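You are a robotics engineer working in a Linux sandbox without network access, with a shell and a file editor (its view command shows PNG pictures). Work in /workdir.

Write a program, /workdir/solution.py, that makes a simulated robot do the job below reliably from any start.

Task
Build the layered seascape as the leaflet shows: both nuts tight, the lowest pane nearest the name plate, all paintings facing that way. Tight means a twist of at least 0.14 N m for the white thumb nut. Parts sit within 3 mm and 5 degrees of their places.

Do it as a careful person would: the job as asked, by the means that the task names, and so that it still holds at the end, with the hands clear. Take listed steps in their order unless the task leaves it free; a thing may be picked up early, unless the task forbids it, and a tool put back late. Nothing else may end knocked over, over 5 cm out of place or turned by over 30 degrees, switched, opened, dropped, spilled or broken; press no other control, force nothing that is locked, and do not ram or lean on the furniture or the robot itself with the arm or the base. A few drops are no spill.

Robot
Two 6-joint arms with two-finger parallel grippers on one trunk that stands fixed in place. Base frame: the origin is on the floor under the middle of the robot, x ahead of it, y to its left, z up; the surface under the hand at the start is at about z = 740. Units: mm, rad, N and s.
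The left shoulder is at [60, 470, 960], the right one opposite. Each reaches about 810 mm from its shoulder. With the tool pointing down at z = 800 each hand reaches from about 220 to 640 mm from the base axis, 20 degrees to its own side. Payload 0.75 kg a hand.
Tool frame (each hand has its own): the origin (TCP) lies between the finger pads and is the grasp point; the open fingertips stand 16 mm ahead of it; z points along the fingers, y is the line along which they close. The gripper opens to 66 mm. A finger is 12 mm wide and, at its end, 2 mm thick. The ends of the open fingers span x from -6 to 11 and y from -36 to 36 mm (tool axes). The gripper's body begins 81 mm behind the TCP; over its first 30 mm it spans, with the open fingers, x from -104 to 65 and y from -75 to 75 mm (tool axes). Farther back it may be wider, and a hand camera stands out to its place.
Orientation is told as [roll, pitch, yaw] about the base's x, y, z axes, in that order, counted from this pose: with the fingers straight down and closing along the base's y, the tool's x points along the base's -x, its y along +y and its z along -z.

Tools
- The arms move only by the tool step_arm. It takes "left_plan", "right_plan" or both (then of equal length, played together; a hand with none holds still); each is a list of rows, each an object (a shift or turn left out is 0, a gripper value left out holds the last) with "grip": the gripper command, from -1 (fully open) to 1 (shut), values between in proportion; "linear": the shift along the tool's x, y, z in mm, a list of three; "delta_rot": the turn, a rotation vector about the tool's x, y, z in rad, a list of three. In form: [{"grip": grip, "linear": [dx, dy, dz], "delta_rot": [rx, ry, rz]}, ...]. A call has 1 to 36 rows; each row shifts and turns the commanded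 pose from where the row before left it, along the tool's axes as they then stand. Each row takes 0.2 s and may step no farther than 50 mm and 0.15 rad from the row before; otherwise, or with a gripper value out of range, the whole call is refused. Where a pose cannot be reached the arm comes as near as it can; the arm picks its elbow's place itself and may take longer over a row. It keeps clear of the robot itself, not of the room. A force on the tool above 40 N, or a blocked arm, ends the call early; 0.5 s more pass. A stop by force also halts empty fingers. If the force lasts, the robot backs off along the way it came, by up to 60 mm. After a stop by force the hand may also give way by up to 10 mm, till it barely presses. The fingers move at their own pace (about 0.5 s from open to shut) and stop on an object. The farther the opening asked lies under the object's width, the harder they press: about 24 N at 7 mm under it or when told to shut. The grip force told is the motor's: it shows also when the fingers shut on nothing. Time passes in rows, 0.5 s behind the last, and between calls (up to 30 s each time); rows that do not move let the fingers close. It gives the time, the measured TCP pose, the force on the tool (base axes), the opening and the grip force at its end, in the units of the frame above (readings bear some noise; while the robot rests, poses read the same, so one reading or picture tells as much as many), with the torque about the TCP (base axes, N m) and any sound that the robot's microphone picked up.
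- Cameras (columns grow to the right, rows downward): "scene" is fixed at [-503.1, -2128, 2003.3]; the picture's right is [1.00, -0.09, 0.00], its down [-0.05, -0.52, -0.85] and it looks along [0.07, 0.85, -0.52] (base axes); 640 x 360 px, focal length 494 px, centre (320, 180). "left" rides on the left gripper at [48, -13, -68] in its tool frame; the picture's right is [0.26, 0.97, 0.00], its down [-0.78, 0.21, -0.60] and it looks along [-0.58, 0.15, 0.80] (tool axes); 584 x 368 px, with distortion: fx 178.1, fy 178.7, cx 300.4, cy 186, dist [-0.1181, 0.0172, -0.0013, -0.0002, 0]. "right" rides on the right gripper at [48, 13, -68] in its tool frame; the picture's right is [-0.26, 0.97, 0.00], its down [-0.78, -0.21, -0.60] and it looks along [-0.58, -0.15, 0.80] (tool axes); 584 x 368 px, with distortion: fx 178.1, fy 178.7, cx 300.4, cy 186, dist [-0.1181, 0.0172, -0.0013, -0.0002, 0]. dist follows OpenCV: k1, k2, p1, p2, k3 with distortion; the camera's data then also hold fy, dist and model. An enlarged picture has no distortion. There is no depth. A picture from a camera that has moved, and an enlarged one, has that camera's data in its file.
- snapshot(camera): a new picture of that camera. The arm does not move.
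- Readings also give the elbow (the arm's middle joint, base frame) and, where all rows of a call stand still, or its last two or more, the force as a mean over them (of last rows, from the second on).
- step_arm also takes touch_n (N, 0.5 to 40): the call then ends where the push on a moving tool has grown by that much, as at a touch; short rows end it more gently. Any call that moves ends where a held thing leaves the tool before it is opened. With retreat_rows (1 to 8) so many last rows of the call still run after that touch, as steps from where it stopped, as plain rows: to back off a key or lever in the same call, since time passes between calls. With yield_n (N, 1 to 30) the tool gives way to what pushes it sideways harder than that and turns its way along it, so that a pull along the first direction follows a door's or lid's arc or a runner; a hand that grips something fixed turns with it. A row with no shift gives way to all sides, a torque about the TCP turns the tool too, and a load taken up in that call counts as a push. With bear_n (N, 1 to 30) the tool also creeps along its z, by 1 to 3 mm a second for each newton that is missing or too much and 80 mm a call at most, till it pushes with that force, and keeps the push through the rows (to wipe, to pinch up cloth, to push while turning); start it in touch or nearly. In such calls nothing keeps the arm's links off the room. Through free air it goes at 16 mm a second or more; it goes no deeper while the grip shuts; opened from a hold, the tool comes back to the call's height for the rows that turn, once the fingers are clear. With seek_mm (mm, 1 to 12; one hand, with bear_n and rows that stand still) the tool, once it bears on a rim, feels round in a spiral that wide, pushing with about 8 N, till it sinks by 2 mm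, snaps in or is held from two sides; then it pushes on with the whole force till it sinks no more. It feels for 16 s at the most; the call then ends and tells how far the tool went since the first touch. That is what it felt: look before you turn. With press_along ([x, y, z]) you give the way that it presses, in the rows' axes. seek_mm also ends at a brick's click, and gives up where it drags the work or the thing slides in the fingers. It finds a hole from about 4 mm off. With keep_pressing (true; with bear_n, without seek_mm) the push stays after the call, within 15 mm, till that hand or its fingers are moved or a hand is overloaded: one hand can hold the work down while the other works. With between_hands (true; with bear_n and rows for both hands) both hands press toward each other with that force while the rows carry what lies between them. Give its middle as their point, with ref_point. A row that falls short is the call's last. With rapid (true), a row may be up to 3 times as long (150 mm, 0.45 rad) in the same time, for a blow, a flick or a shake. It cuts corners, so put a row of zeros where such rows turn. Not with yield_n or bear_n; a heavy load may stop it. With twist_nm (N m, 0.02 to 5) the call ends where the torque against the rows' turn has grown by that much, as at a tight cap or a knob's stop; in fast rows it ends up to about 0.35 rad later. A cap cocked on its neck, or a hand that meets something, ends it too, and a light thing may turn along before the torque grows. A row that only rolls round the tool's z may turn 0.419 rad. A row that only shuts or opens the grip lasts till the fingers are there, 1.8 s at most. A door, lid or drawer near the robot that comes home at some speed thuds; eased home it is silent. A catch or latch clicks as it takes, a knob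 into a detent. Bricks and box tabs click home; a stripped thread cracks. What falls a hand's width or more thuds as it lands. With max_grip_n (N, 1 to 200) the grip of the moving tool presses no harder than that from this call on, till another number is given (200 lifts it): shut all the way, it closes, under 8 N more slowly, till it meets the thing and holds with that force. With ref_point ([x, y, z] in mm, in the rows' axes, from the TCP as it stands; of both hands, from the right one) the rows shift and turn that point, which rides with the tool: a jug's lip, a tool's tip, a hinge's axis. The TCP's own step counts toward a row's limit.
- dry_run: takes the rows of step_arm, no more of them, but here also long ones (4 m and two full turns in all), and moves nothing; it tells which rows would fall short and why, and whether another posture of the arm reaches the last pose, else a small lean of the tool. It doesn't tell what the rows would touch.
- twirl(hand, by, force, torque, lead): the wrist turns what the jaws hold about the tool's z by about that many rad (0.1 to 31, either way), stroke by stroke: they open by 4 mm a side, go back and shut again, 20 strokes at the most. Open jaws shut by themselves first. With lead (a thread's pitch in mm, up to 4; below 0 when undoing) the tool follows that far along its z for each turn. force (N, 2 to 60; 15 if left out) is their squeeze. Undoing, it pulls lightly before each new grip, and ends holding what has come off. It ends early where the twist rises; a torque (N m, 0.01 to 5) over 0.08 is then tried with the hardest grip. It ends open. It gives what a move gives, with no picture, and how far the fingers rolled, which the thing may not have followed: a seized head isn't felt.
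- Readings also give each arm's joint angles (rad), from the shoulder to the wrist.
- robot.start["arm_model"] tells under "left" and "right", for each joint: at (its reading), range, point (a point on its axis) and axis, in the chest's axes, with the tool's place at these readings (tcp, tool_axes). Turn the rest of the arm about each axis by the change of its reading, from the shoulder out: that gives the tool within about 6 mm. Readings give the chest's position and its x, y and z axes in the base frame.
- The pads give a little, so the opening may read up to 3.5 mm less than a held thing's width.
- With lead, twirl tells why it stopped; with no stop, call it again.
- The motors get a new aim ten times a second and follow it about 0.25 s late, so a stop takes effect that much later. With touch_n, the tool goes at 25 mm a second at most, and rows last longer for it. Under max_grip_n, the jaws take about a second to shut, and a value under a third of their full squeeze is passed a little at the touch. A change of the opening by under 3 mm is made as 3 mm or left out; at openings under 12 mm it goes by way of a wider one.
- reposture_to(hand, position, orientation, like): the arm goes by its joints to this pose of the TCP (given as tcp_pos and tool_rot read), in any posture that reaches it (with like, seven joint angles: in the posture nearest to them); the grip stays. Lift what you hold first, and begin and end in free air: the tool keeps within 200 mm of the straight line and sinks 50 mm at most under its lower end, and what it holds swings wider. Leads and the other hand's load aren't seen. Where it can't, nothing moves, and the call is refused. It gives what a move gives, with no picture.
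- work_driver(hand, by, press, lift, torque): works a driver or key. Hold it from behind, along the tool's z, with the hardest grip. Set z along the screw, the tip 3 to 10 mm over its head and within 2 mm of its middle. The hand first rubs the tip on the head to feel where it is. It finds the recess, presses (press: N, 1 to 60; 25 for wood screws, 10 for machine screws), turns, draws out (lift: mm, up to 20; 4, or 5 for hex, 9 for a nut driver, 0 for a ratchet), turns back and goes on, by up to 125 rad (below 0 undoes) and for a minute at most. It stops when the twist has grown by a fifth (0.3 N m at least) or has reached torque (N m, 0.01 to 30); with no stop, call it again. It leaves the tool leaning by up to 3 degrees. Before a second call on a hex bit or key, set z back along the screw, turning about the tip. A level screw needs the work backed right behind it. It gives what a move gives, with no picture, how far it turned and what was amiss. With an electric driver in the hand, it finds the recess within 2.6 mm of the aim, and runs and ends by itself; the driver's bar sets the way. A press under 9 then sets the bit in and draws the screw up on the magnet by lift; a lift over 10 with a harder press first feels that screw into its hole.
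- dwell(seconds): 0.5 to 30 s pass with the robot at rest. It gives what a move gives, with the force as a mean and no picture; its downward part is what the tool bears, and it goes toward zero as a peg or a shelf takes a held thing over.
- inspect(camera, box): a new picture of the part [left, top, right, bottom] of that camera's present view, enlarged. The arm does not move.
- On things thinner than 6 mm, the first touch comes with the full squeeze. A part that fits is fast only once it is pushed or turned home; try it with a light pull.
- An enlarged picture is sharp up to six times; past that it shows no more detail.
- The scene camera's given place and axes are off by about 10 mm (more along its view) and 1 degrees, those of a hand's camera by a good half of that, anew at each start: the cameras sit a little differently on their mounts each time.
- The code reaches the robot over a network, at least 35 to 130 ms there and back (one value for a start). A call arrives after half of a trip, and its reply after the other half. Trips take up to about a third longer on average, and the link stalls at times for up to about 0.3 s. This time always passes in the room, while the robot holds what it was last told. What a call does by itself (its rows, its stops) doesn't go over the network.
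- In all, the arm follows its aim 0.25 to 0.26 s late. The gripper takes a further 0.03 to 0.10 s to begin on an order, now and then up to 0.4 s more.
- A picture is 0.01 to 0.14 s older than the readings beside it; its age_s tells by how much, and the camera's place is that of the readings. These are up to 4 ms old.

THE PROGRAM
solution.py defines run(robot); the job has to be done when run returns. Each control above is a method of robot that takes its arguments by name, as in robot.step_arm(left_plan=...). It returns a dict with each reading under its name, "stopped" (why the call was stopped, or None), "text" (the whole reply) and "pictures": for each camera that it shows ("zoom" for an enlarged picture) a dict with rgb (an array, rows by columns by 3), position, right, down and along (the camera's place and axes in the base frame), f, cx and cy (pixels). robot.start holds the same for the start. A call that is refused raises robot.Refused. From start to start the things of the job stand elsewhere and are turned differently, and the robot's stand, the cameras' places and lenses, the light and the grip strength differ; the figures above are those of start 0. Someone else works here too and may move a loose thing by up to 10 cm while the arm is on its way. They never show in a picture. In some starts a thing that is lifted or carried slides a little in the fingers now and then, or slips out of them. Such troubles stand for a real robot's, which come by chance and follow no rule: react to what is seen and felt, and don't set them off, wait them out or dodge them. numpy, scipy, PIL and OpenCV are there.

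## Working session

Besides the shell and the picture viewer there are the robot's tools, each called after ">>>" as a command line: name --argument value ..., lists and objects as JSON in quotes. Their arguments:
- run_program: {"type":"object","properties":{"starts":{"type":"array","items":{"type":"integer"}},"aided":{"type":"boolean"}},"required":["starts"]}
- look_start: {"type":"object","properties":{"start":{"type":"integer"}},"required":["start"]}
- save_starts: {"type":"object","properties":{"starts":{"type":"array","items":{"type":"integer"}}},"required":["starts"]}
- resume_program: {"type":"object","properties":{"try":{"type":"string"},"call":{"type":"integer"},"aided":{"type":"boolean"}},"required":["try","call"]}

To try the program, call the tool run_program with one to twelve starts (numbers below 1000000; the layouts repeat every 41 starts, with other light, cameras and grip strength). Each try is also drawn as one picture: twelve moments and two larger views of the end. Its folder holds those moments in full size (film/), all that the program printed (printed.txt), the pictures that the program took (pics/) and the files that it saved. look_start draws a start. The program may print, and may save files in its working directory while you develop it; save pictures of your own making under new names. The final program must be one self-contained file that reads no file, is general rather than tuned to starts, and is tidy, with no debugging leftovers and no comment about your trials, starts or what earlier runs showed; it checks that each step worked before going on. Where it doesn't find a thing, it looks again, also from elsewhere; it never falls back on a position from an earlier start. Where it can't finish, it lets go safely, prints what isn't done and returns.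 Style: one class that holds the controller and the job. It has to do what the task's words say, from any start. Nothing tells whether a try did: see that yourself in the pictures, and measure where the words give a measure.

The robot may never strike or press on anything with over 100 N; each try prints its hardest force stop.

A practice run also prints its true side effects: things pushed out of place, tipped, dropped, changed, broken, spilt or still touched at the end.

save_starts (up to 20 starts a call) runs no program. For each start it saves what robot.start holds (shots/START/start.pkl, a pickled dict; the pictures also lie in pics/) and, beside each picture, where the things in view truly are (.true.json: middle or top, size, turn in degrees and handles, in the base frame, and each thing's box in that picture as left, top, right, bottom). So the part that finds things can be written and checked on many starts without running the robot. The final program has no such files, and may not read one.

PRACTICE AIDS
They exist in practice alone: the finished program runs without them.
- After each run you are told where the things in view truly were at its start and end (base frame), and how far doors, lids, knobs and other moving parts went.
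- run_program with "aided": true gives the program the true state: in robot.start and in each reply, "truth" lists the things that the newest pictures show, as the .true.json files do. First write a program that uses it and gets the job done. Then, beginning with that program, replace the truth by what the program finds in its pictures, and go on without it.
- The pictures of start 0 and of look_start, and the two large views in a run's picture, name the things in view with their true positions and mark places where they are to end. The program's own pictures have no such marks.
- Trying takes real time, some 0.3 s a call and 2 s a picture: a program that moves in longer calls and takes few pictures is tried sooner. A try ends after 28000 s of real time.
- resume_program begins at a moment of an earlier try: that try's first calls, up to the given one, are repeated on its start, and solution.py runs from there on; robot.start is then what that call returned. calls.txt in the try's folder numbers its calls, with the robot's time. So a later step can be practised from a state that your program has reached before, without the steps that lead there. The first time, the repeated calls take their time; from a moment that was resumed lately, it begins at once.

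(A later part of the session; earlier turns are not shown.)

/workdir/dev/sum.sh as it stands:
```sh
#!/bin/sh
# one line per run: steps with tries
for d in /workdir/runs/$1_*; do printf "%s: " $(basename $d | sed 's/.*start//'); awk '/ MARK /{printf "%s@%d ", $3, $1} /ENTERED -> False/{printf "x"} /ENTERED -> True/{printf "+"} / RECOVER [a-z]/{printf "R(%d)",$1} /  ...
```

>>> run_program --starts '[481,486,487,488,489,490,491,492,493,494,495,496]' --aided true

```text
start 481: the program ran to its end; ended at 891 s after 504 calls; force stops 0; side effects: none; picture: runs/038_start481/film.png
truly, at the start (base frame, mm): seascape base middle [435.0, -20.0, 778.0], turned -90.0 degrees; light bar middle [307.0, -62.0, 758.0], turned -173.0 degrees; notched rail middle [445.0, 119.0, 763.0], turned 90.0 degrees; notched rail middle [445.0, -159.0, 763.0], turned -90.0 degrees; sand pane middle [305.0, -295.0, 775.0], turned -90.0 degrees; surf pane middle [290.0, 255.0, 781.0], turned -90.0 degrees; wave pane middle [415.0, -295.0, 787.0], turned -90.0 degrees; boat pane middle [375.0, 255.0, 793.0], turned -90.0 degrees; lighthouse pane middle [460.0, 255.0, 799.0], turned -90.0 degrees; hill pane middle [530.0, -315.0, 805.0], turned -90.0 degrees; sunset pane middle [553.0, 275.0, 811.0], turned -90.0 degrees; white thumb nut middle [271.0, 172.0, 759.0], turned -92.0 degrees; white thumb nut middle [401.0, 322.0, 759.0], turned -5.0 degrees; seascape board middle [505.0, -20.0, 751.0], turned -90.0 degrees
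truly, at the end (base frame, mm): seascape base middle [437.0, -9.0, 778.0], turned -94.0 degrees; light bar middle [437.0, -9.0, 771.0], turned -94.0 degrees; notched rail middle [441.0, 57.0, 785.0], turned 86.0 degrees; notched rail middle [432.0, -74.0, 785.0], turned -94.0 degrees; sand pane middle [371.0, -4.0, 806.0], turned -94.0 degrees; surf pane middle [393.0, -6.0, 812.0], turned -94.0 degrees; wave pane middle [414.0, -7.0, 818.0], turned -94.0 degrees; boat pane middle [437.0, -9.0, 824.0], turned -94.0 degrees; lighthouse pane middle [458.0, -10.0, 830.0], turned -94.0 degrees; hill pane middle [480.0, -12.0, 836.0], turned -94.0 degrees; sunset pane middle [503.0, -13.0, 842.0], turned -94.0 degrees; white thumb nut middle [432.0, -80.0, 807.0], turned -92.0 degrees; white thumb nut middle [442.0, 63.0, 807.0], turned -15.0 degrees; blue glass block middle [525.0, 428.0, 751.0], turned 75.0 degrees; green glass block middle [522.0, 543.0, 751.0], turned -15.0 degrees; blue glass block middle [608.0, 427.0, 751.0], turned -100.0 degrees
A nut is tight: the twist on it has reached 0.30 N m.
A nut is tight: the twist on it has reached 0.30 N m.

start 486: the program ran to its end; ended at 1015 s after 548 calls; force stops 0; side effects: none; picture: runs/038_start486/film.png
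truly, at the start (base frame, mm): seascape base middle [535.0, 14.0, 778.0], turned -90.0 degrees; light bar middle [376.0, 3.0, 758.0], turned -152.0 degrees; notched rail middle [546.0, 153.0, 763.0], turned 90.0 degrees; notched rail middle [470.0, -183.0, 763.0], turned 1.0 degrees; sand pane middle [404.0, -261.0, 775.0], turned -90.0 degrees; surf pane middle [392.0, 289.0, 781.0], turned -90.0 degrees; wave pane middle [514.0, -261.0, 787.0], turned -90.0 degrees; boat pane middle [477.0, 289.0, 793.0], turned -90.0 degrees; lighthouse pane middle [562.0, 288.0, 799.0], turned -90.0 degrees; hill pane middle [628.0, -282.0, 805.0], turned -90.0 degrees; sunset pane middle [654.0, 308.0, 811.0], turned -90.0 degrees; white thumb nut middle [554.0, -224.0, 759.0], turned -30.0 degrees; white thumb nut middle [367.0, 122.0, 759.0], turned 162.0 degrees; seascape board middle [605.0, 13.0, 751.0], turned -90.0 degrees
truly, at the end (base frame, mm): seascape base middle [438.0, 30.0, 778.0], turned -94.0 degrees; light bar middle [438.0, 31.0, 771.0], turned -94.0 degrees; notched rail middle [443.0, 96.0, 785.0], turned 86.0 degrees; notched rail middle [432.0, -35.0, 785.0], turned -94.0 degrees; sand pane middle [372.0, 36.0, 806.0], turned -95.0 degrees; surf pane middle [393.0, 34.0, 812.0], turned -95.0 degrees; wave pane middle [416.0, 32.0, 818.0], turned -95.0 degrees; boat pane middle [438.0, 31.0, 824.0], turned -94.0 degrees; lighthouse pane middle [460.0, 29.0, 830.0], turned -94.0 degrees; hill pane middle [481.0, 27.0, 836.0], turned -95.0 degrees; sunset pane middle [503.0, 25.0, 842.0], turned -95.0 degrees; white thumb nut middle [432.0, -41.0, 807.0], turned -14.0 degrees; white thumb nut middle [443.0, 102.0, 807.0], turned 74.0 degrees; teal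 t-shirt middle [523.0, -620.0, 770.0], its own corners (two of the hem, then the upper outer ends) [[446.0, -599.0, 742.0], [512.0, -649.0, 745.0], [511.0, -706.0, 741.0], [468.0, -531.0, 741.0]], the middle of its top edge [622.0, -645.0, 749.0], 18% lying open; blue glass block middle [625.0, 478.0, 751.0], turned 75.0 degrees
A nut is tight: the twist on it has reached 0.28 N m.
A nut is tight: the twist on it has reached 0.38 N m.

start 487: the program ran to its end; ended at 699 s after 384 calls; force stops 0; side effects: none; picture: runs/038_start487/film.png
truly, at the start (base frame, mm): seascape base middle [530.0, 42.0, 778.0], turned -90.0 degrees; light bar middle [344.0, 32.0, 758.0], turned -177.0 degrees; notched rail middle [541.0, 181.0, 763.0], turned 90.0 degrees; notched rail middle [552.0, -131.0, 763.0], turned -86.0 degrees; sand pane middle [400.0, -233.0, 775.0], turned -90.0 degrees; surf pane middle [386.0, 317.0, 781.0], turned -90.0 degrees; wave pane middle [510.0, -233.0, 787.0], turned -90.0 degrees; boat pane middle [471.0, 317.0, 793.0], turned -90.0 degrees; lighthouse pane middle [556.0, 317.0, 799.0], turned -90.0 degrees; hill pane middle [625.0, -253.0, 805.0], turned -90.0 degrees; sunset pane middle [648.0, 337.0, 811.0], turned -90.0 degrees; white thumb nut middle [367.0, -129.0, 759.0], turned 0.0 degrees; white thumb nut middle [443.0, 273.0, 759.0], turned -108.0 degrees; seascape board middle [600.0, 42.0, 751.0], turned -90.0 degrees; seascape leaflet middle [772.0, 41.0, 883.0], turned -90.0 degrees
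truly, at the end (base frame, mm): seascape base middle [443.0, 34.0, 778.0], turned -95.0 degrees; light bar middle [442.0, 34.0, 771.0], turned -95.0 degrees; notched rail middle [448.0, 99.0, 785.0], turned 85.0 degrees; notched rail middle [437.0, -31.0, 785.0], turned -95.0 degrees; sand pane middle [377.0, 40.0, 806.0], turned -95.0 degrees; surf pane middle [347.0, 317.0, 758.0], turned -90.0 degrees; wave pane middle [510.0, -233.0, 787.0], turned -90.0 degrees; boat pane middle [471.0, 317.0, 793.0], turned -90.0 degrees; lighthouse pane middle [556.0, 317.0, 799.0], turned -90.0 degrees; hill pane middle [625.0, -253.0, 805.0], turned -90.0 degrees; sunset pane middle [651.0, 337.0, 811.0], turned -90.0 degrees; white thumb nut middle [436.0, -37.0, 807.0], turned -95.0 degrees; white thumb nut middle [449.0, 105.0, 807.0], turned -152.0 degrees; teal t-shirt middle [523.0, -520.0, 770.0], its own corners (two of the hem, then the upper outer ends) [[446.0, -499.0, 742.0], [512.0, -549.0, 745.0], [511.0, -606.0, 741.0], [468.0, -431.0, 741.0]], the middle of its top edge [622.0, -545.0, 749.0], 18% lying open
A nut is tight: the twist on it has reached 0.31 N m.
A nut is tight: the twist on it has reached 0.32 N m.
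Traceback (most recent call last):
  File "solution.py", line 1026, in drive
    arrived = self.play(hand, rows + [{}], aims[-1])
  File "solution.py", line 1000, in play
    raise LookupError(f"the {each.held.name} has left the fingers")
LookupError: the surf pane has left the fingers

During handling of the above exception, another exception occurred:

Traceback (most recent call last):
  File "solution.py", line 1414, in search
    views = self.survey()
  File "solution.py", line 2240, in survey
    if s.surveys>MAXSURVEY: raise KeyboardInterrupt('dev survey limit')
                            ^^^^^^^^^^^^^^^^^^^^^^^^^^^^^^^^^^^^^^^^^^^
KeyboardInterrupt: dev survey limit

start 488: the program ran to its end; ended at 972 s after 523 calls; force stops 0; side effects: none; picture: runs/038_start488/film.png
truly, at the start (base frame, mm): seascape base middle [474.0, 34.0, 778.0], turned -11.0 degrees; light bar middle [352.0, -178.0, 758.0], turned -4.0 degrees; notched rail middle [545.0, 170.0, 763.0], turned 90.0 degrees; notched rail middle [543.0, -108.0, 763.0], turned -90.0 degrees; sand pane middle [402.0, -243.0, 775.0], turned -90.0 degrees; surf pane middle [391.0, 307.0, 781.0], turned -90.0 degrees; wave pane middle [512.0, -244.0, 787.0], turned -90.0 degrees; boat pane middle [476.0, 307.0, 793.0], turned -90.0 degrees; lighthouse pane middle [561.0, 306.0, 799.0], turned -90.0 degrees; hill pane middle [627.0, -264.0, 805.0], turned -90.0 degrees; sunset pane middle [654.0, 326.0, 811.0], turned -90.0 degrees; white thumb nut middle [455.0, -188.0, 759.0], turned 96.0 degrees; white thumb nut middle [349.0, 178.0, 759.0], turned -165.0 degrees; seascape board middle [604.0, 31.0, 751.0], turned -90.0 degrees; seascape leaflet middle [776.0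, 30.0, 883.0], turned -90.0 degrees
truly, at the end (base frame, mm): seascape base middle [425.0, 0.0, 778.0], turned -80.0 degrees; light bar middle [425.0, 0.0, 771.0], turned 100.0 degrees; notched rail middle [414.0, 64.0, 785.0], turned 100.0 degrees; notched rail middle [436.0, -65.0, 785.0], turned -80.0 degrees; sand pane middle [360.0, -12.0, 806.0], turned -80.0 degrees; surf pane middle [382.0, -8.0, 812.0], turned -81.0 degrees; wave pane middle [403.0, -4.0, 818.0], turned -81.0 degrees; boat pane middle [425.0, 0.0, 824.0], turned -80.0 degrees; lighthouse pane middle [446.0, 3.0, 830.0], turned -81.0 degrees; hill pane middle [468.0, 7.0, 836.0], turned -80.0 degrees; sunset pane middle [490.0, 11.0, 842.0], turned -81.0 degrees; white thumb nut middle [437.0, -71.0, 807.0], turned -75.0 degrees; white thumb nut middle [413.0, 70.0, 807.0], turned 56.0 degrees; teal t-shirt middle [523.0, -620.0, 770.0], its own corners (two of the hem, then the upper outer ends) [[446.0, -599.0, 742.0], [512.0, -649.0, 745.0], [511.0, -706.0, 741.0], [468.0, -531.0, 741.0]], the middle of its top edge [622.0, -645.0, 749.0], 18% lying open; blue glass block middle [625.0, 478.0, 751.0], turned 75.0 degrees
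A nut is tight: the twist on it has reached 0.38 N m.
A nut is tight: the twist on it has reached 0.37 N m.

start 489: the program ran to its end; ended at 876 s after 514 calls; force stops 0; side effects: none; picture: runs/038_start489/film.png
truly, at the start (base frame, mm): seascape base middle [478.0, -31.0, 778.0], turned -90.0 degrees; light bar middle [317.0, -25.0, 758.0], turned -27.0 degrees; notched rail middle [487.0, 109.0, 763.0], turned 90.0 degrees; notched rail middle [489.0, -170.0, 763.0], turned -90.0 degrees; sand pane middle [350.0, -306.0, 775.0], turned -90.0 degrees; surf pane middle [332.0, 244.0, 781.0], turned -90.0 degrees; wave pane middle [460.0, -306.0, 787.0], turned -90.0 degrees; boat pane middle [417.0, 244.0, 793.0], turned -90.0 degrees; lighthouse pane middle [502.0, 245.0, 799.0], turned -90.0 degrees; hill pane middle [575.0, -325.0, 805.0], turned -90.0 degrees; sunset pane middle [594.0, 265.0, 811.0], turned -90.0 degrees; white thumb nut middle [324.0, -139.0, 759.0], turned -155.0 degrees; white thumb nut middle [386.0, 380.0, 750.0], turned 3.0 degrees; seascape board middle [548.0, -30.0, 751.0], turned -90.0 degrees
truly, at the end (base frame, mm): seascape base middle [403.0, 14.0, 778.0], turned -91.0 degrees; light bar middle [403.0, 15.0, 771.0], turned -92.0 degrees; notched rail middle [405.0, 80.0, 785.0], turned 88.0 degrees; notched rail middle [402.0, -51.0, 785.0], turned -91.0 degrees; sand pane middle [337.0, 16.0, 806.0], turned -92.0 degrees; surf pane middle [360.0, 15.0, 812.0], turned -91.0 degrees; wave pane middle [381.0, 14.0, 818.0], turned -91.0 degrees; boat pane middle [403.0, 14.0, 824.0], turned -91.0 degrees; lighthouse pane middle [425.0, 14.0, 830.0], turned -91.0 degrees; hill pane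 middle [446.0, 13.0, 836.0], turned -91.0 degrees; sunset pane middle [469.0, 12.0, 842.0], turned -91.0 degrees; white thumb nut middle [401.0, -57.0, 807.0], turned 118.0 degrees; white thumb nut middle [405.0, 86.0, 807.0], turned 24.0 degrees; blue glass block middle [575.0, 428.0, 751.0], turned 75.0 degrees; green glass block middle [572.0, 543.0, 751.0], turned -15.0 degrees; blue glass block middle [658.0, 428.0, 751.0], turned -100.0 degrees
A nut is tight: the twist on it has reached 0.32 N m.
A nut is tight: the twist on it has reached 0.32 N m.

start 490: the program ran to its end; ended at 1162 s after 586 calls; force stops 0; side effects: none; picture: runs/038_start490/film.png
truly, at the start (base frame, mm): seascape base middle [535.0, 25.0, 778.0], turned -90.0 degrees; light bar middle [407.0, -1.0, 758.0], turned 3.0 degrees; notched rail middle [423.0, 228.0, 763.0], turned -2.0 degrees; notched rail middle [475.0, -208.0, 763.0], turned -2.0 degrees; sand pane middle [406.0, -251.0, 775.0], turned -90.0 degrees; surf pane middle [388.0, 299.0, 781.0], turned -90.0 degrees; wave pane middle [516.0, -250.0, 787.0], turned -90.0 degrees; boat pane middle [473.0, 299.0, 793.0], turned -90.0 degrees; lighthouse pane middle [558.0, 300.0, 799.0], turned -90.0 degrees; hill pane middle [631.0, -270.0, 805.0], turned -90.0 degrees; sunset pane middle [651.0, 320.0, 811.0], turned -90.0 degrees; white thumb nut middle [573.0, -222.0, 759.0], turned 75.0 degrees; white thumb nut middle [525.0, 308.0, 759.0], turned 37.0 degrees
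truly, at the end (base frame, mm): seascape base middle [428.0, 42.0, 778.0], turned -100.0 degrees; light bar middle [429.0, 42.0, 771.0], turned 81.0 degrees; notched rail middle [439.0, 107.0, 785.0], turned 80.0 degrees; notched rail middle [418.0, -23.0, 785.0], turned -99.0 degrees; sand pane middle [363.0, 53.0, 806.0], turned -100.0 degrees; surf pane middle [385.0, 49.0, 812.0], turned -99.0 degrees; wave pane middle [407.0, 45.0, 818.0], turned -99.0 degrees; boat pane middle [428.0, 42.0, 824.0], turned -99.0 degrees; lighthouse pane middle [450.0, 39.0, 830.0], turned -100.0 degrees; hill pane middle [472.0, 35.0, 836.0], turned -100.0 degrees; sunset pane middle [494.0, 31.0, 842.0], turned -100.0 degrees; white thumb nut middle [416.0, -28.0, 807.0], turned 167.0 degrees; white thumb nut middle [440.0, 113.0, 807.0], turned 69.0 degrees; teal t-shirt middle [523.0, -620.0, 770.0], its own corners (two of the hem, then the upper outer ends) [[446.0, -599.0, 742.0], [512.0, -649.0, 745.0], [511.0, -706.0, 741.0], [468.0, -531.0, 741.0]], the middle of its top edge [622.0, -645.0, 749.0], 18% lying open; blue glass block middle [625.0, 478.0, 751.0], turned 75.0 degrees
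A nut is tight: the twist on it has reached 0.32 N m.
A nut is tight: the twist on it has reached 0.36 N m.

start 491: the program ran to its end; ended at 815 s after 482 calls; force stops 0; side effects: none; picture: runs/038_start491/film.png
truly, at the start (base frame, mm): seascape base middle [431.0, 30.0, 778.0], turned -89.0 degrees; light bar middle [271.0, -12.0, 758.0], turned 3.0 degrees; notched rail middle [434.0, 200.0, 763.0], turned 101.0 degrees; notched rail middle [443.0, -109.0, 763.0], turned -89.0 degrees; sand pane middle [305.0, -246.0, 775.0], turned -89.0 degrees; surf pane middle [283.0, 303.0, 781.0], turned -89.0 degrees; wave pane middle [415.0, -245.0, 787.0], turned -89.0 degrees; boat pane middle [368.0, 305.0, 793.0], turned -89.0 degrees; lighthouse pane middle [453.0, 306.0, 799.0], turned -89.0 degrees; hill pane middle [530.0, -264.0, 805.0], turned -89.0 degrees; sunset pane middle [545.0, 327.0, 811.0], turned -89.0 degrees; white thumb nut middle [265.0, -147.0, 759.0], turned -117.0 degrees; white thumb nut middle [264.0, 129.0, 759.0], turned 19.0 degrees; seascape board middle [501.0, 31.0, 751.0], turned -89.0 degrees; seascape leaflet middle [673.0, 33.0, 883.0], turned -89.0 degrees
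truly, at the end (base frame, mm): seascape base middle [429.0, 34.0, 778.0], turned -88.0 degrees; light bar middle [429.0, 34.0, 771.0], turned 91.0 degrees; notched rail middle [427.0, 99.0, 785.0], turned 91.0 degrees; notched rail middle [430.0, -32.0, 785.0], turned -89.0 degrees; sand pane middle [363.0, 32.0, 806.0], turned -89.0 degrees; surf pane middle [384.0, 33.0, 812.0], turned -89.0 degrees; wave pane middle [407.0, 33.0, 818.0], turned -89.0 degrees; boat pane middle [429.0, 34.0, 824.0], turned -89.0 degrees; lighthouse pane middle [451.0, 35.0, 830.0], turned -89.0 degrees; hill pane middle [473.0, 35.0, 836.0], turned -88.0 degrees; sunset pane middle [495.0, 36.0, 842.0], turned -89.0 degrees; white thumb nut middle [431.0, -37.0, 807.0], turned -13.0 degrees; white thumb nut middle [427.0, 105.0, 807.0], turned 20.0 degrees; teal t-shirt middle [423.0, -620.0, 770.0], its own corners (two of the hem, then the upper outer ends) [[346.0, -599.0, 742.0], [412.0, -649.0, 745.0], [411.0, -706.0, 741.0], [368.0, -531.0, 741.0]], the middle of its top edge [522.0, -645.0, 749.0], 18% lying open; blue glass block middle [608.0, 477.0, 751.0], turned -100.0 degrees; seascape board middle [501.0, 31.0, 751.0], turned -89.0 degrees
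A nut is tight: the twist on it has reached 0.30 N m.
A nut is tight: the twist on it has reached 0.30 N m.

start 492: the program ran to its end; ended at 1120 s after 633 calls; force stops 0; side effects: none; picture: runs/038_start492/film.png
truly, at the start (base frame, mm): seascape base middle [535.0, 30.0, 778.0], turned -90.0 degrees; light bar middle [388.0, 13.0, 758.0], turned 10.0 degrees; notched rail middle [545.0, 169.0, 763.0], turned 90.0 degrees; notched rail middle [544.0, -144.0, 763.0], turned 91.0 degrees; sand pane middle [405.0, -245.0, 775.0], turned -90.0 degrees; surf pane middle [390.0, 305.0, 781.0], turned -90.0 degrees; wave pane middle [515.0, -245.0, 787.0], turned -90.0 degrees; boat pane middle [475.0, 305.0, 793.0], turned -90.0 degrees; lighthouse pane middle [560.0, 305.0, 799.0], turned -90.0 degrees; hill pane middle [630.0, -265.0, 805.0], turned -90.0 degrees; sunset pane middle [652.0, 325.0, 811.0], turned -90.0 degrees; white thumb nut middle [466.0, -101.0, 759.0], turned 167.0 degrees; white thumb nut middle [422.0, 285.0, 759.0], turned -178.0 degrees; seascape board middle [605.0, 30.0, 751.0], turned -90.0 degrees
truly, at the end (base frame, mm): seascape base middle [423.0, 26.0, 778.0], turned -92.0 degrees; light bar middle [423.0, 27.0, 771.0], turned 88.0 degrees; notched rail middle [426.0, 92.0, 785.0], turned 88.0 degrees; notched rail middle [421.0, -39.0, 785.0], turned -92.0 degrees; sand pane middle [357.0, 29.0, 806.0], turned -92.0 degrees; surf pane middle [379.0, 28.0, 812.0], turned -92.0 degrees; wave pane middle [401.0, 27.0, 818.0], turned -92.0 degrees; boat pane middle [423.0, 26.0, 824.0], turned -92.0 degrees; lighthouse pane middle [445.0, 26.0, 830.0], turned -92.0 degrees; hill pane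 middle [464.0, 25.0, 836.0], turned -92.0 degrees; sunset pane middle [477.0, 23.0, 845.0], turned -93.0 degrees; white thumb nut middle [420.0, -45.0, 807.0], turned 49.0 degrees; white thumb nut middle [426.0, 98.0, 807.0], turned -68.0 degrees; teal t-shirt middle [524.0, -620.0, 770.0], its own corners (two of the hem, then the upper outer ends) [[446.0, -599.0, 742.0], [512.0, -649.0, 745.0], [511.0, -706.0, 741.0], [468.0, -531.0, 741.0]], the middle of its top edge [622.0, -645.0, 749.0], 18% lying open; blue glass block middle [625.0, 478.0, 751.0], turned 75.0 degrees
A nut is tight: the twist on it has reached 0.29 N m.
A nut is tight: the twist on it has reached 0.28 N m.
Traceback (most recent call last):
  File "solution.py", line 2251, in g
    r.say(name.upper(),*[getattr(x,'name',x) for x in a if isinstance(x,str) or hasattr(x,'name')]); out=f(s,*a,**k)
                                                                                                         ~^^^^^^^^^^
  File "solution.py", line 1999, in scoop
    raise RuntimeError(f"no finger gets under the {pane.name}")
RuntimeError: no finger gets under the sunset pane

start 493: the program ran to its end; ended at 968 s after 565 calls; force stops 0; side effects: none; picture: runs/038_start493/film.png
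truly, at the start (base frame, mm): seascape base middle [535.0, 24.0, 778.0], turned -89.0 degrees; light bar middle [390.0, 34.0, 758.0], turned 7.0 degrees; notched rail middle [523.0, 177.0, 763.0], turned -110.0 degrees; notched rail middle [547.0, -115.0, 763.0], turned -89.0 degrees; sand pane middle [409.0, -253.0, 775.0], turned -89.0 degrees; surf pane middle [386.0, 297.0, 781.0], turned -89.0 degrees; wave pane middle [519.0, -252.0, 787.0], turned -89.0 degrees; boat pane middle [471.0, 298.0, 793.0], turned -89.0 degrees; lighthouse pane middle [556.0, 299.0, 799.0], turned -89.0 degrees; hill pane middle [634.0, -270.0, 805.0], turned -89.0 degrees; sunset pane middle [648.0, 320.0, 811.0], turned -89.0 degrees; white thumb nut middle [467.0, -219.0, 759.0], turned -22.0 degrees; white thumb nut middle [340.0, 254.0, 759.0], turned 17.0 degrees; seascape board middle [605.0, 25.0, 751.0], turned -89.0 degrees
truly, at the end (base frame, mm): seascape base middle [426.0, 9.0, 778.0], turned -94.0 degrees; light bar middle [426.0, 10.0, 771.0], turned 86.0 degrees; notched rail middle [431.0, 74.0, 785.0], turned 86.0 degrees; notched rail middle [421.0, -56.0, 785.0], turned -94.0 degrees; sand pane middle [360.0, 14.0, 806.0], turned -94.0 degrees; surf pane middle [382.0, 12.0, 812.0], turned -94.0 degrees; wave pane middle [404.0, 11.0, 818.0], turned -94.0 degrees; boat pane middle [426.0, 9.0, 824.0], turned -94.0 degrees; lighthouse pane middle [448.0, 7.0, 830.0], turned -94.0 degrees; hill pane middle [470.0, 6.0, 836.0], turned -94.0 degrees; sunset pane middle [492.0, 4.0, 842.0], turned -94.0 degrees; white thumb nut middle [421.0, -62.0, 807.0], turned -22.0 degrees; white thumb nut middle [431.0, 80.0, 807.0], turned 90.0 degrees; blue glass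 block middle [625.0, 478.0, 751.0], turned 75.0 degrees; teal t-shirt middle [523.0, -620.0, 770.0], its own corners (two of the hem, then the upper outer ends) [[446.0, -599.0, 742.0], [512.0, -649.0, 745.0], [511.0, -706.0, 741.0], [468.0, -531.0, 741.0]], the middle of its top edge [622.0, -645.0, 749.0], 18% lying open
A nut is tight: the twist on it has reached 0.32 N m.
A nut is tight: the twist on it has reached 0.30 N m.

start 494: the program ran to its end; ended at 1073 s after 564 calls; force stops 0; side effects: none; picture: runs/038_start494/film.png
truly, at the start (base frame, mm): seascape base middle [477.0, 42.0, 778.0], turned -90.0 degrees; light bar middle [327.0, 42.0, 758.0], turned 0.0 degrees; notched rail middle [487.0, 182.0, 763.0], turned 90.0 degrees; notched rail middle [488.0, -97.0, 763.0], turned -90.0 degrees; sand pane middle [348.0, -233.0, 775.0], turned -90.0 degrees; surf pane middle [332.0, 317.0, 781.0], turned -90.0 degrees; wave pane middle [458.0, -233.0, 787.0], turned -90.0 degrees; boat pane middle [417.0, 317.0, 793.0], turned -90.0 degrees; lighthouse pane middle [502.0, 318.0, 799.0], turned -90.0 degrees; hill pane middle [573.0, -252.0, 805.0], turned -90.0 degrees; sunset pane middle [594.0, 338.0, 811.0], turned -90.0 degrees; white thumb nut middle [284.0, 162.0, 759.0], turned 100.0 degrees; white thumb nut middle [469.0, 320.0, 759.0], turned -176.0 degrees; seascape board middle [547.0, 43.0, 751.0], turned -90.0 degrees; seascape leaflet middle [719.0, 43.0, 883.0], turned -90.0 degrees; teal t-shirt middle [474.0, -570.0, 770.0], its own corners (two of the hem, then the upper outer ends) [[396.0, -549.0, 742.0], [462.0, -599.0, 745.0], [461.0, -656.0, 741.0], [418.0, -481.0, 741.0]], the middle of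 its top edge [572.0, -595.0, 749.0], 18% lying open
truly, at the end (base frame, mm): seascape base middle [415.0, 26.0, 778.0], turned -92.0 degrees; light bar middle [415.0, 26.0, 771.0], turned -92.0 degrees; notched rail middle [417.0, 92.0, 785.0], turned 88.0 degrees; notched rail middle [413.0, -39.0, 785.0], turned -92.0 degrees; sand pane middle [349.0, 29.0, 806.0], turned -92.0 degrees; surf pane middle [371.0, 28.0, 812.0], turned -92.0 degrees; wave pane middle [393.0, 27.0, 818.0], turned -92.0 degrees; boat pane middle [415.0, 26.0, 824.0], turned -92.0 degrees; lighthouse pane middle [437.0, 26.0, 830.0], turned -92.0 degrees; hill pane middle [458.0, 24.0, 836.0], turned -92.0 degrees; sunset pane middle [481.0, 24.0, 842.0], turned -92.0 degrees; white thumb nut middle [412.0, -45.0, 807.0], turned 114.0 degrees; white thumb nut middle [417.0, 98.0, 807.0], turned -67.0 degrees; teal t-shirt middle [474.0, -570.0, 770.0], its own corners (two of the hem, then the upper outer ends) [[396.0, -549.0, 742.0], [462.0, -599.0, 745.0], [461.0, -656.0, 741.0], [418.0, -481.0, 741.0]], the middle of its top edge [572.0, -595.0, 749.0], 18% lying open; blue glass block middle [575.0, 528.0, 751.0], turned 75.0 degrees; seascape board middle [547.0, 43.0, 751.0], turned -90.0 degrees
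A nut is tight: the twist on it has reached 0.31 N m.
A nut is tight: the twist on it has reached 0.27 N m.

start 495: the program ran to its end; ended at 967 s after 540 calls; force stops 0; side effects: none; picture: runs/038_start495/film.png
truly, at the start (base frame, mm): seascape base middle [475.0, 32.0, 778.0], turned -90.0 degrees; light bar middle [298.0, -63.0, 758.0], turned 6.0 degrees; notched rail middle [484.0, 171.0, 763.0], turned 90.0 degrees; notched rail middle [486.0, -108.0, 763.0], turned -90.0 degrees; sand pane middle [347.0, -244.0, 775.0], turned -90.0 degrees; surf pane middle [329.0, 306.0, 781.0], turned -90.0 degrees; wave pane middle [457.0, -243.0, 787.0], turned -90.0 degrees; boat pane middle [414.0, 306.0, 793.0], turned -90.0 degrees; lighthouse pane middle [499.0, 307.0, 799.0], turned -90.0 degrees; hill pane middle [572.0, -263.0, 805.0], turned -90.0 degrees; sunset pane middle [591.0, 327.0, 811.0], turned -90.0 degrees; white thumb nut middle [346.0, -72.0, 759.0], turned 39.0 degrees; white thumb nut middle [351.0, 220.0, 759.0], turned -175.0 degrees; seascape board middle [545.0, 32.0, 751.0], turned -90.0 degrees; seascape leaflet middle [717.0, 33.0, 883.0], turned -90.0 degrees
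truly, at the end (base frame, mm): seascape base middle [386.0, 15.0, 778.0], turned -95.0 degrees; light bar middle [385.0, 16.0, 771.0], turned 85.0 degrees; notched rail middle [392.0, 80.0, 785.0], turned 85.0 degrees; notched rail middle [380.0, -50.0, 785.0], turned -95.0 degrees; sand pane middle [321.0, 21.0, 806.0], turned -95.0 degrees; surf pane middle [343.0, 19.0, 812.0], turned -95.0 degrees; wave pane middle [364.0, 17.0, 818.0], turned -95.0 degrees; boat pane middle [386.0, 15.0, 824.0], turned -95.0 degrees; lighthouse pane middle [408.0, 13.0, 830.0], turned -95.0 degrees; hill pane middle [430.0, 11.0, 836.0], turned -95.0 degrees; sunset pane middle [452.0, 9.0, 842.0], turned -95.0 degrees; white thumb nut middle [379.0, -56.0, 807.0], turned 47.0 degrees; white thumb nut middle [392.0, 86.0, 807.0], turned -77.0 degrees; teal t-shirt middle [474.0, -570.0, 770.0], its own corners (two of the hem, then the upper outer ends) [[396.0, -549.0, 742.0], [462.0, -599.0, 745.0], [461.0, -656.0, 741.0], [418.0, -481.0, 741.0]], the middle of its top edge [572.0, -595.0, 749.0], 18% lying open; blue glass block middle [575.0, 528.0, 751.0], turned 75.0 degrees
A nut is tight: the twist on it has reached 0.34 N m.
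A nut is tight: the twist on it has reached 0.32 N m.

start 496: the program ran to its end; ended at 968 s after 539 calls; force stops 0; side effects: none; picture: runs/038_start496/film.png
truly, at the start (base frame, mm): seascape base middle [531.0, 26.0, 778.0], turned -91.0 degrees; light bar middle [370.0, 65.0, 758.0], turned -152.0 degrees; notched rail middle [543.0, 165.0, 763.0], turned 89.0 degrees; notched rail middle [539.0, -113.0, 763.0], turned -91.0 degrees; sand pane middle [396.0, -246.0, 775.0], turned -91.0 degrees; surf pane middle [391.0, 304.0, 781.0], turned -91.0 degrees; wave pane middle [506.0, -248.0, 787.0], turned -91.0 degrees; boat pane middle [476.0, 302.0, 793.0], turned -91.0 degrees; lighthouse pane middle [561.0, 301.0, 799.0], turned -91.0 degrees; hill pane middle [621.0, -270.0, 805.0], turned -91.0 degrees; sunset pane middle [654.0, 319.0, 811.0], turned -91.0 degrees; white thumb nut middle [459.0, -197.0, 759.0], turned 127.0 degrees; white thumb nut middle [420.0, 204.0, 759.0], turned 76.0 degrees; seascape board middle [601.0, 25.0, 751.0], turned -91.0 degrees; seascape leaflet middle [773.0, 22.0, 883.0], turned -91.0 degrees
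truly, at the end (base frame, mm): seascape base middle [435.0, 36.0, 778.0], turned -97.0 degrees; light bar middle [435.0, 36.0, 771.0], turned -97.0 degrees; notched rail middle [443.0, 101.0, 785.0], turned 83.0 degrees; notched rail middle [427.0, -29.0, 785.0], turned -97.0 degrees; sand pane middle [369.0, 44.0, 806.0], turned -97.0 degrees; surf pane middle [391.0, 42.0, 812.0], turned -97.0 degrees; wave pane middle [413.0, 39.0, 818.0], turned -97.0 degrees; boat pane middle [435.0, 36.0, 824.0], turned -97.0 degrees; lighthouse pane middle [457.0, 34.0, 830.0], turned -97.0 degrees; hill pane middle [478.0, 31.0, 836.0], turned -97.0 degrees; sunset pane middle [501.0, 28.0, 842.0], turned -97.0 degrees; white thumb nut middle [426.0, -35.0, 807.0], turned -41.0 degrees; white thumb nut middle [444.0, 107.0, 807.0], turned -104.0 degrees; teal t-shirt middle [524.0, -620.0, 770.0], its own corners (two of the hem, then the upper outer ends) [[446.0, -599.0, 742.0], [512.0, -649.0, 745.0], [511.0, -706.0, 741.0], [468.0, -531.0, 741.0]], the middle of its top edge [622.0, -645.0, 749.0], 18% lying open; blue glass block middle [625.0, 478.0, 751.0], turned 75.0 degrees
A nut is tight: the twist on it has reached 0.33 N m.
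A nut is tight: the twist on it has reached 0.29 N m.
```

```bash
cd /workdir && sh dev/sum.sh 038 | tail -40 && cat dev/lg.sh && wc -l src/*.py && ls runs/038_start487 | head -30
```

```text
481: found@47 +bar@68 ++rails@111 ddnear@142 +n+nnuts@284 Lsa(284)+sand@312 Lsu(312)+surf@341 Lwa(341)+wave@370 Lbo(370)+boat@401 Lli(401)+lighthouse@430 Lhi(430)+Lhi(469)hill@471 Lsu(471)+sunset@500 true@503 
486: found@47 +bar@70 +d+rails@129 dnear@156 +n+nnuts@339 Lsa(339)+sand@368 Lsu(368)+surf@397 Lwa(397)+wave@426 Lbo(426)+boat@457 Lli(457)+lighthouse@486 Lhi(486)+hill@515 Lsu(515)+sunset@544 true@547 
487: found@48 +bar@71 d++rails@132 dnear@158 +n+nnuts@304 Lsa(304)+sand@332 Lsu(332)R(343)Lsu(345)
488: found@46 +bar@69 ++rails@115 dnear@163 +n+nnuts@313 Lsa(313)+sand@342 Lsu(342)+surf@371 Lwa(371)+wave@400 Lbo(400)+boat@431 Lli(431)+lighthouse@460 Lhi(460)+hill@490 Lsu(490)+sunset@519 true@522 
489: found@46 +bar@67 ++rails@111 dnear@138 +n+nnuts@306 Lsa(306)+sand@334 Lsu(334)+surf@363 Lwa(363)+wave@392 Lbo(392)+boat@423 Lli(423)+lighthouse@452 Lhi(452)+hill@481 Lsu(481)+sunset@510 true@513 
490: found@47 +bar@69 dS(93)R(93)Lra(95)+d+rails@159 Lli(159)Lli(171)ddnear@216 +n+nnuts@359 Lsa(359)+sand@387 Lsu(387)S(398)R(398)Lsu(400)+surf@435 Lwa(435)+wave@464 Lbo(464)+boat@495 Lli(495)+lighthouse@524 Lhi(524)+hill@553 Lsu(553)+sunset@582 true@585 
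491: found@52 +bar@74 ++rails@118 near@118 +n+nnuts@273 Lsa(273)+sand@302 Lsu(302)+surf@331 Lwa(331)+wave@360 Lbo(360)+boat@391 Lli(391)+lighthouse@420 Lhi(420)+hill@449 Lsu(449)+sunset@478 true@481 
492: found@47 +bar@70 d++rails@130 dnear@158 +n+nnuts@323 Lsa(323)+sand@352 Lsu(352)+surf@382 Lwa(382)+wave@413 Lbo(413)+boat@444 Lli(444)+lighthouse@473 Lhi(473)+hill@504 Lsu(504)xxxLsu(569)Lsu(582)Lsu(592)
493: found@48 +bar@71 +d+rails@130 near@141 +n+nnuts@310 Lsa(310)+sand@338 Lsu(338)+surf@368 Lwa(368)S(379)R(379)Lwa(381)+wave@416 Lbo(416)+Lbo(457)boat@459 Lli(459)x+lighthouse@503 Lhi(503)+hill@532 Lsu(532)+sunset@561 true@564 
494: found@48 Lli(52)t+bar@87 ++rails@131 Lli(131)Lli(143)ddnear@189 +n+nnuts@337 Lsa(337)+sand@365 Lsu(365)+surf@394 Lwa(394)+wave@423 Lbo(423)+boat@454 Lli(454)S(465)R(465)Lli(467)+lighthouse@502 Lhi(502)+hill@531 Lsu(531)+sunset@560 true@563 
495: found@47 +bar@70 ++rails@115 dnear@143 +nLnu(237)t+nnuts@314 Lsa(314)+sand@344 Lsu(344)+surf@373 Lwa(373)+wave@402 Lbo(402)+boat@433 Lli(433)+lighthouse@462 Lhi(462)+hill@491 Lsu(491)x+sunset@536 true@539 
496: found@48 +bar@71 S(81)R(81)Lra(83)++rails@130 near@141 +n+nnuts@310 Lsa(310)+sand@338 Lsu(338)+surf@367 Lwa(367)+wave@397 Lbo(397)+boat@428 Lli(428)S(439)R(439)Lli(441)+lighthouse@476 Lhi(476)+hill@505 Lsu(505)+sunset@535 true@538 
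#!/bin/sh
# lg.sh RUN FROM TO [pattern to drop]
awk -v a=$2 -v b=$3 '$1>=a && $1<=b' /workdir/runs/$1/log.txt | grep -v "${4:-TRUE}" | grep -v "  TEXT stopped" | sed -E 's/(miss \[[^]]*\]) \[[^]]*\]/\1/; s/ +/ /g; s/; the commanded.*//' | cut -c1-170
   182 src/a_geom.py
   449 src/b_shapes.py
   330 src/c_core.py
   224 src/d_motion.py
   255 src/e_find.py
   166 src/f_plan.py
   573 src/g_skill.py
     4 src/z_run.py
  2183 total
calls.txt
ck_bar.pkl
ck_found.pkl
ck_near.pkl
ck_nuts.pkl
ck_rails.pkl
ck_sand.pkl
film
film.png
log.pkl
log.txt
ov006.jpg
ov008.jpg
ov010.jpg
ov012.jpg
ov014.jpg
ov016.jpg
ov018.jpg
ov021.jpg
ov023.jpg
ov025.jpg
ov027.jpg
ov029.jpg
ov031.jpg
ov033.jpg
ov036.jpg
ov039.jpg
ov041.jpg
ov043.jpg
ov045.jpg
```

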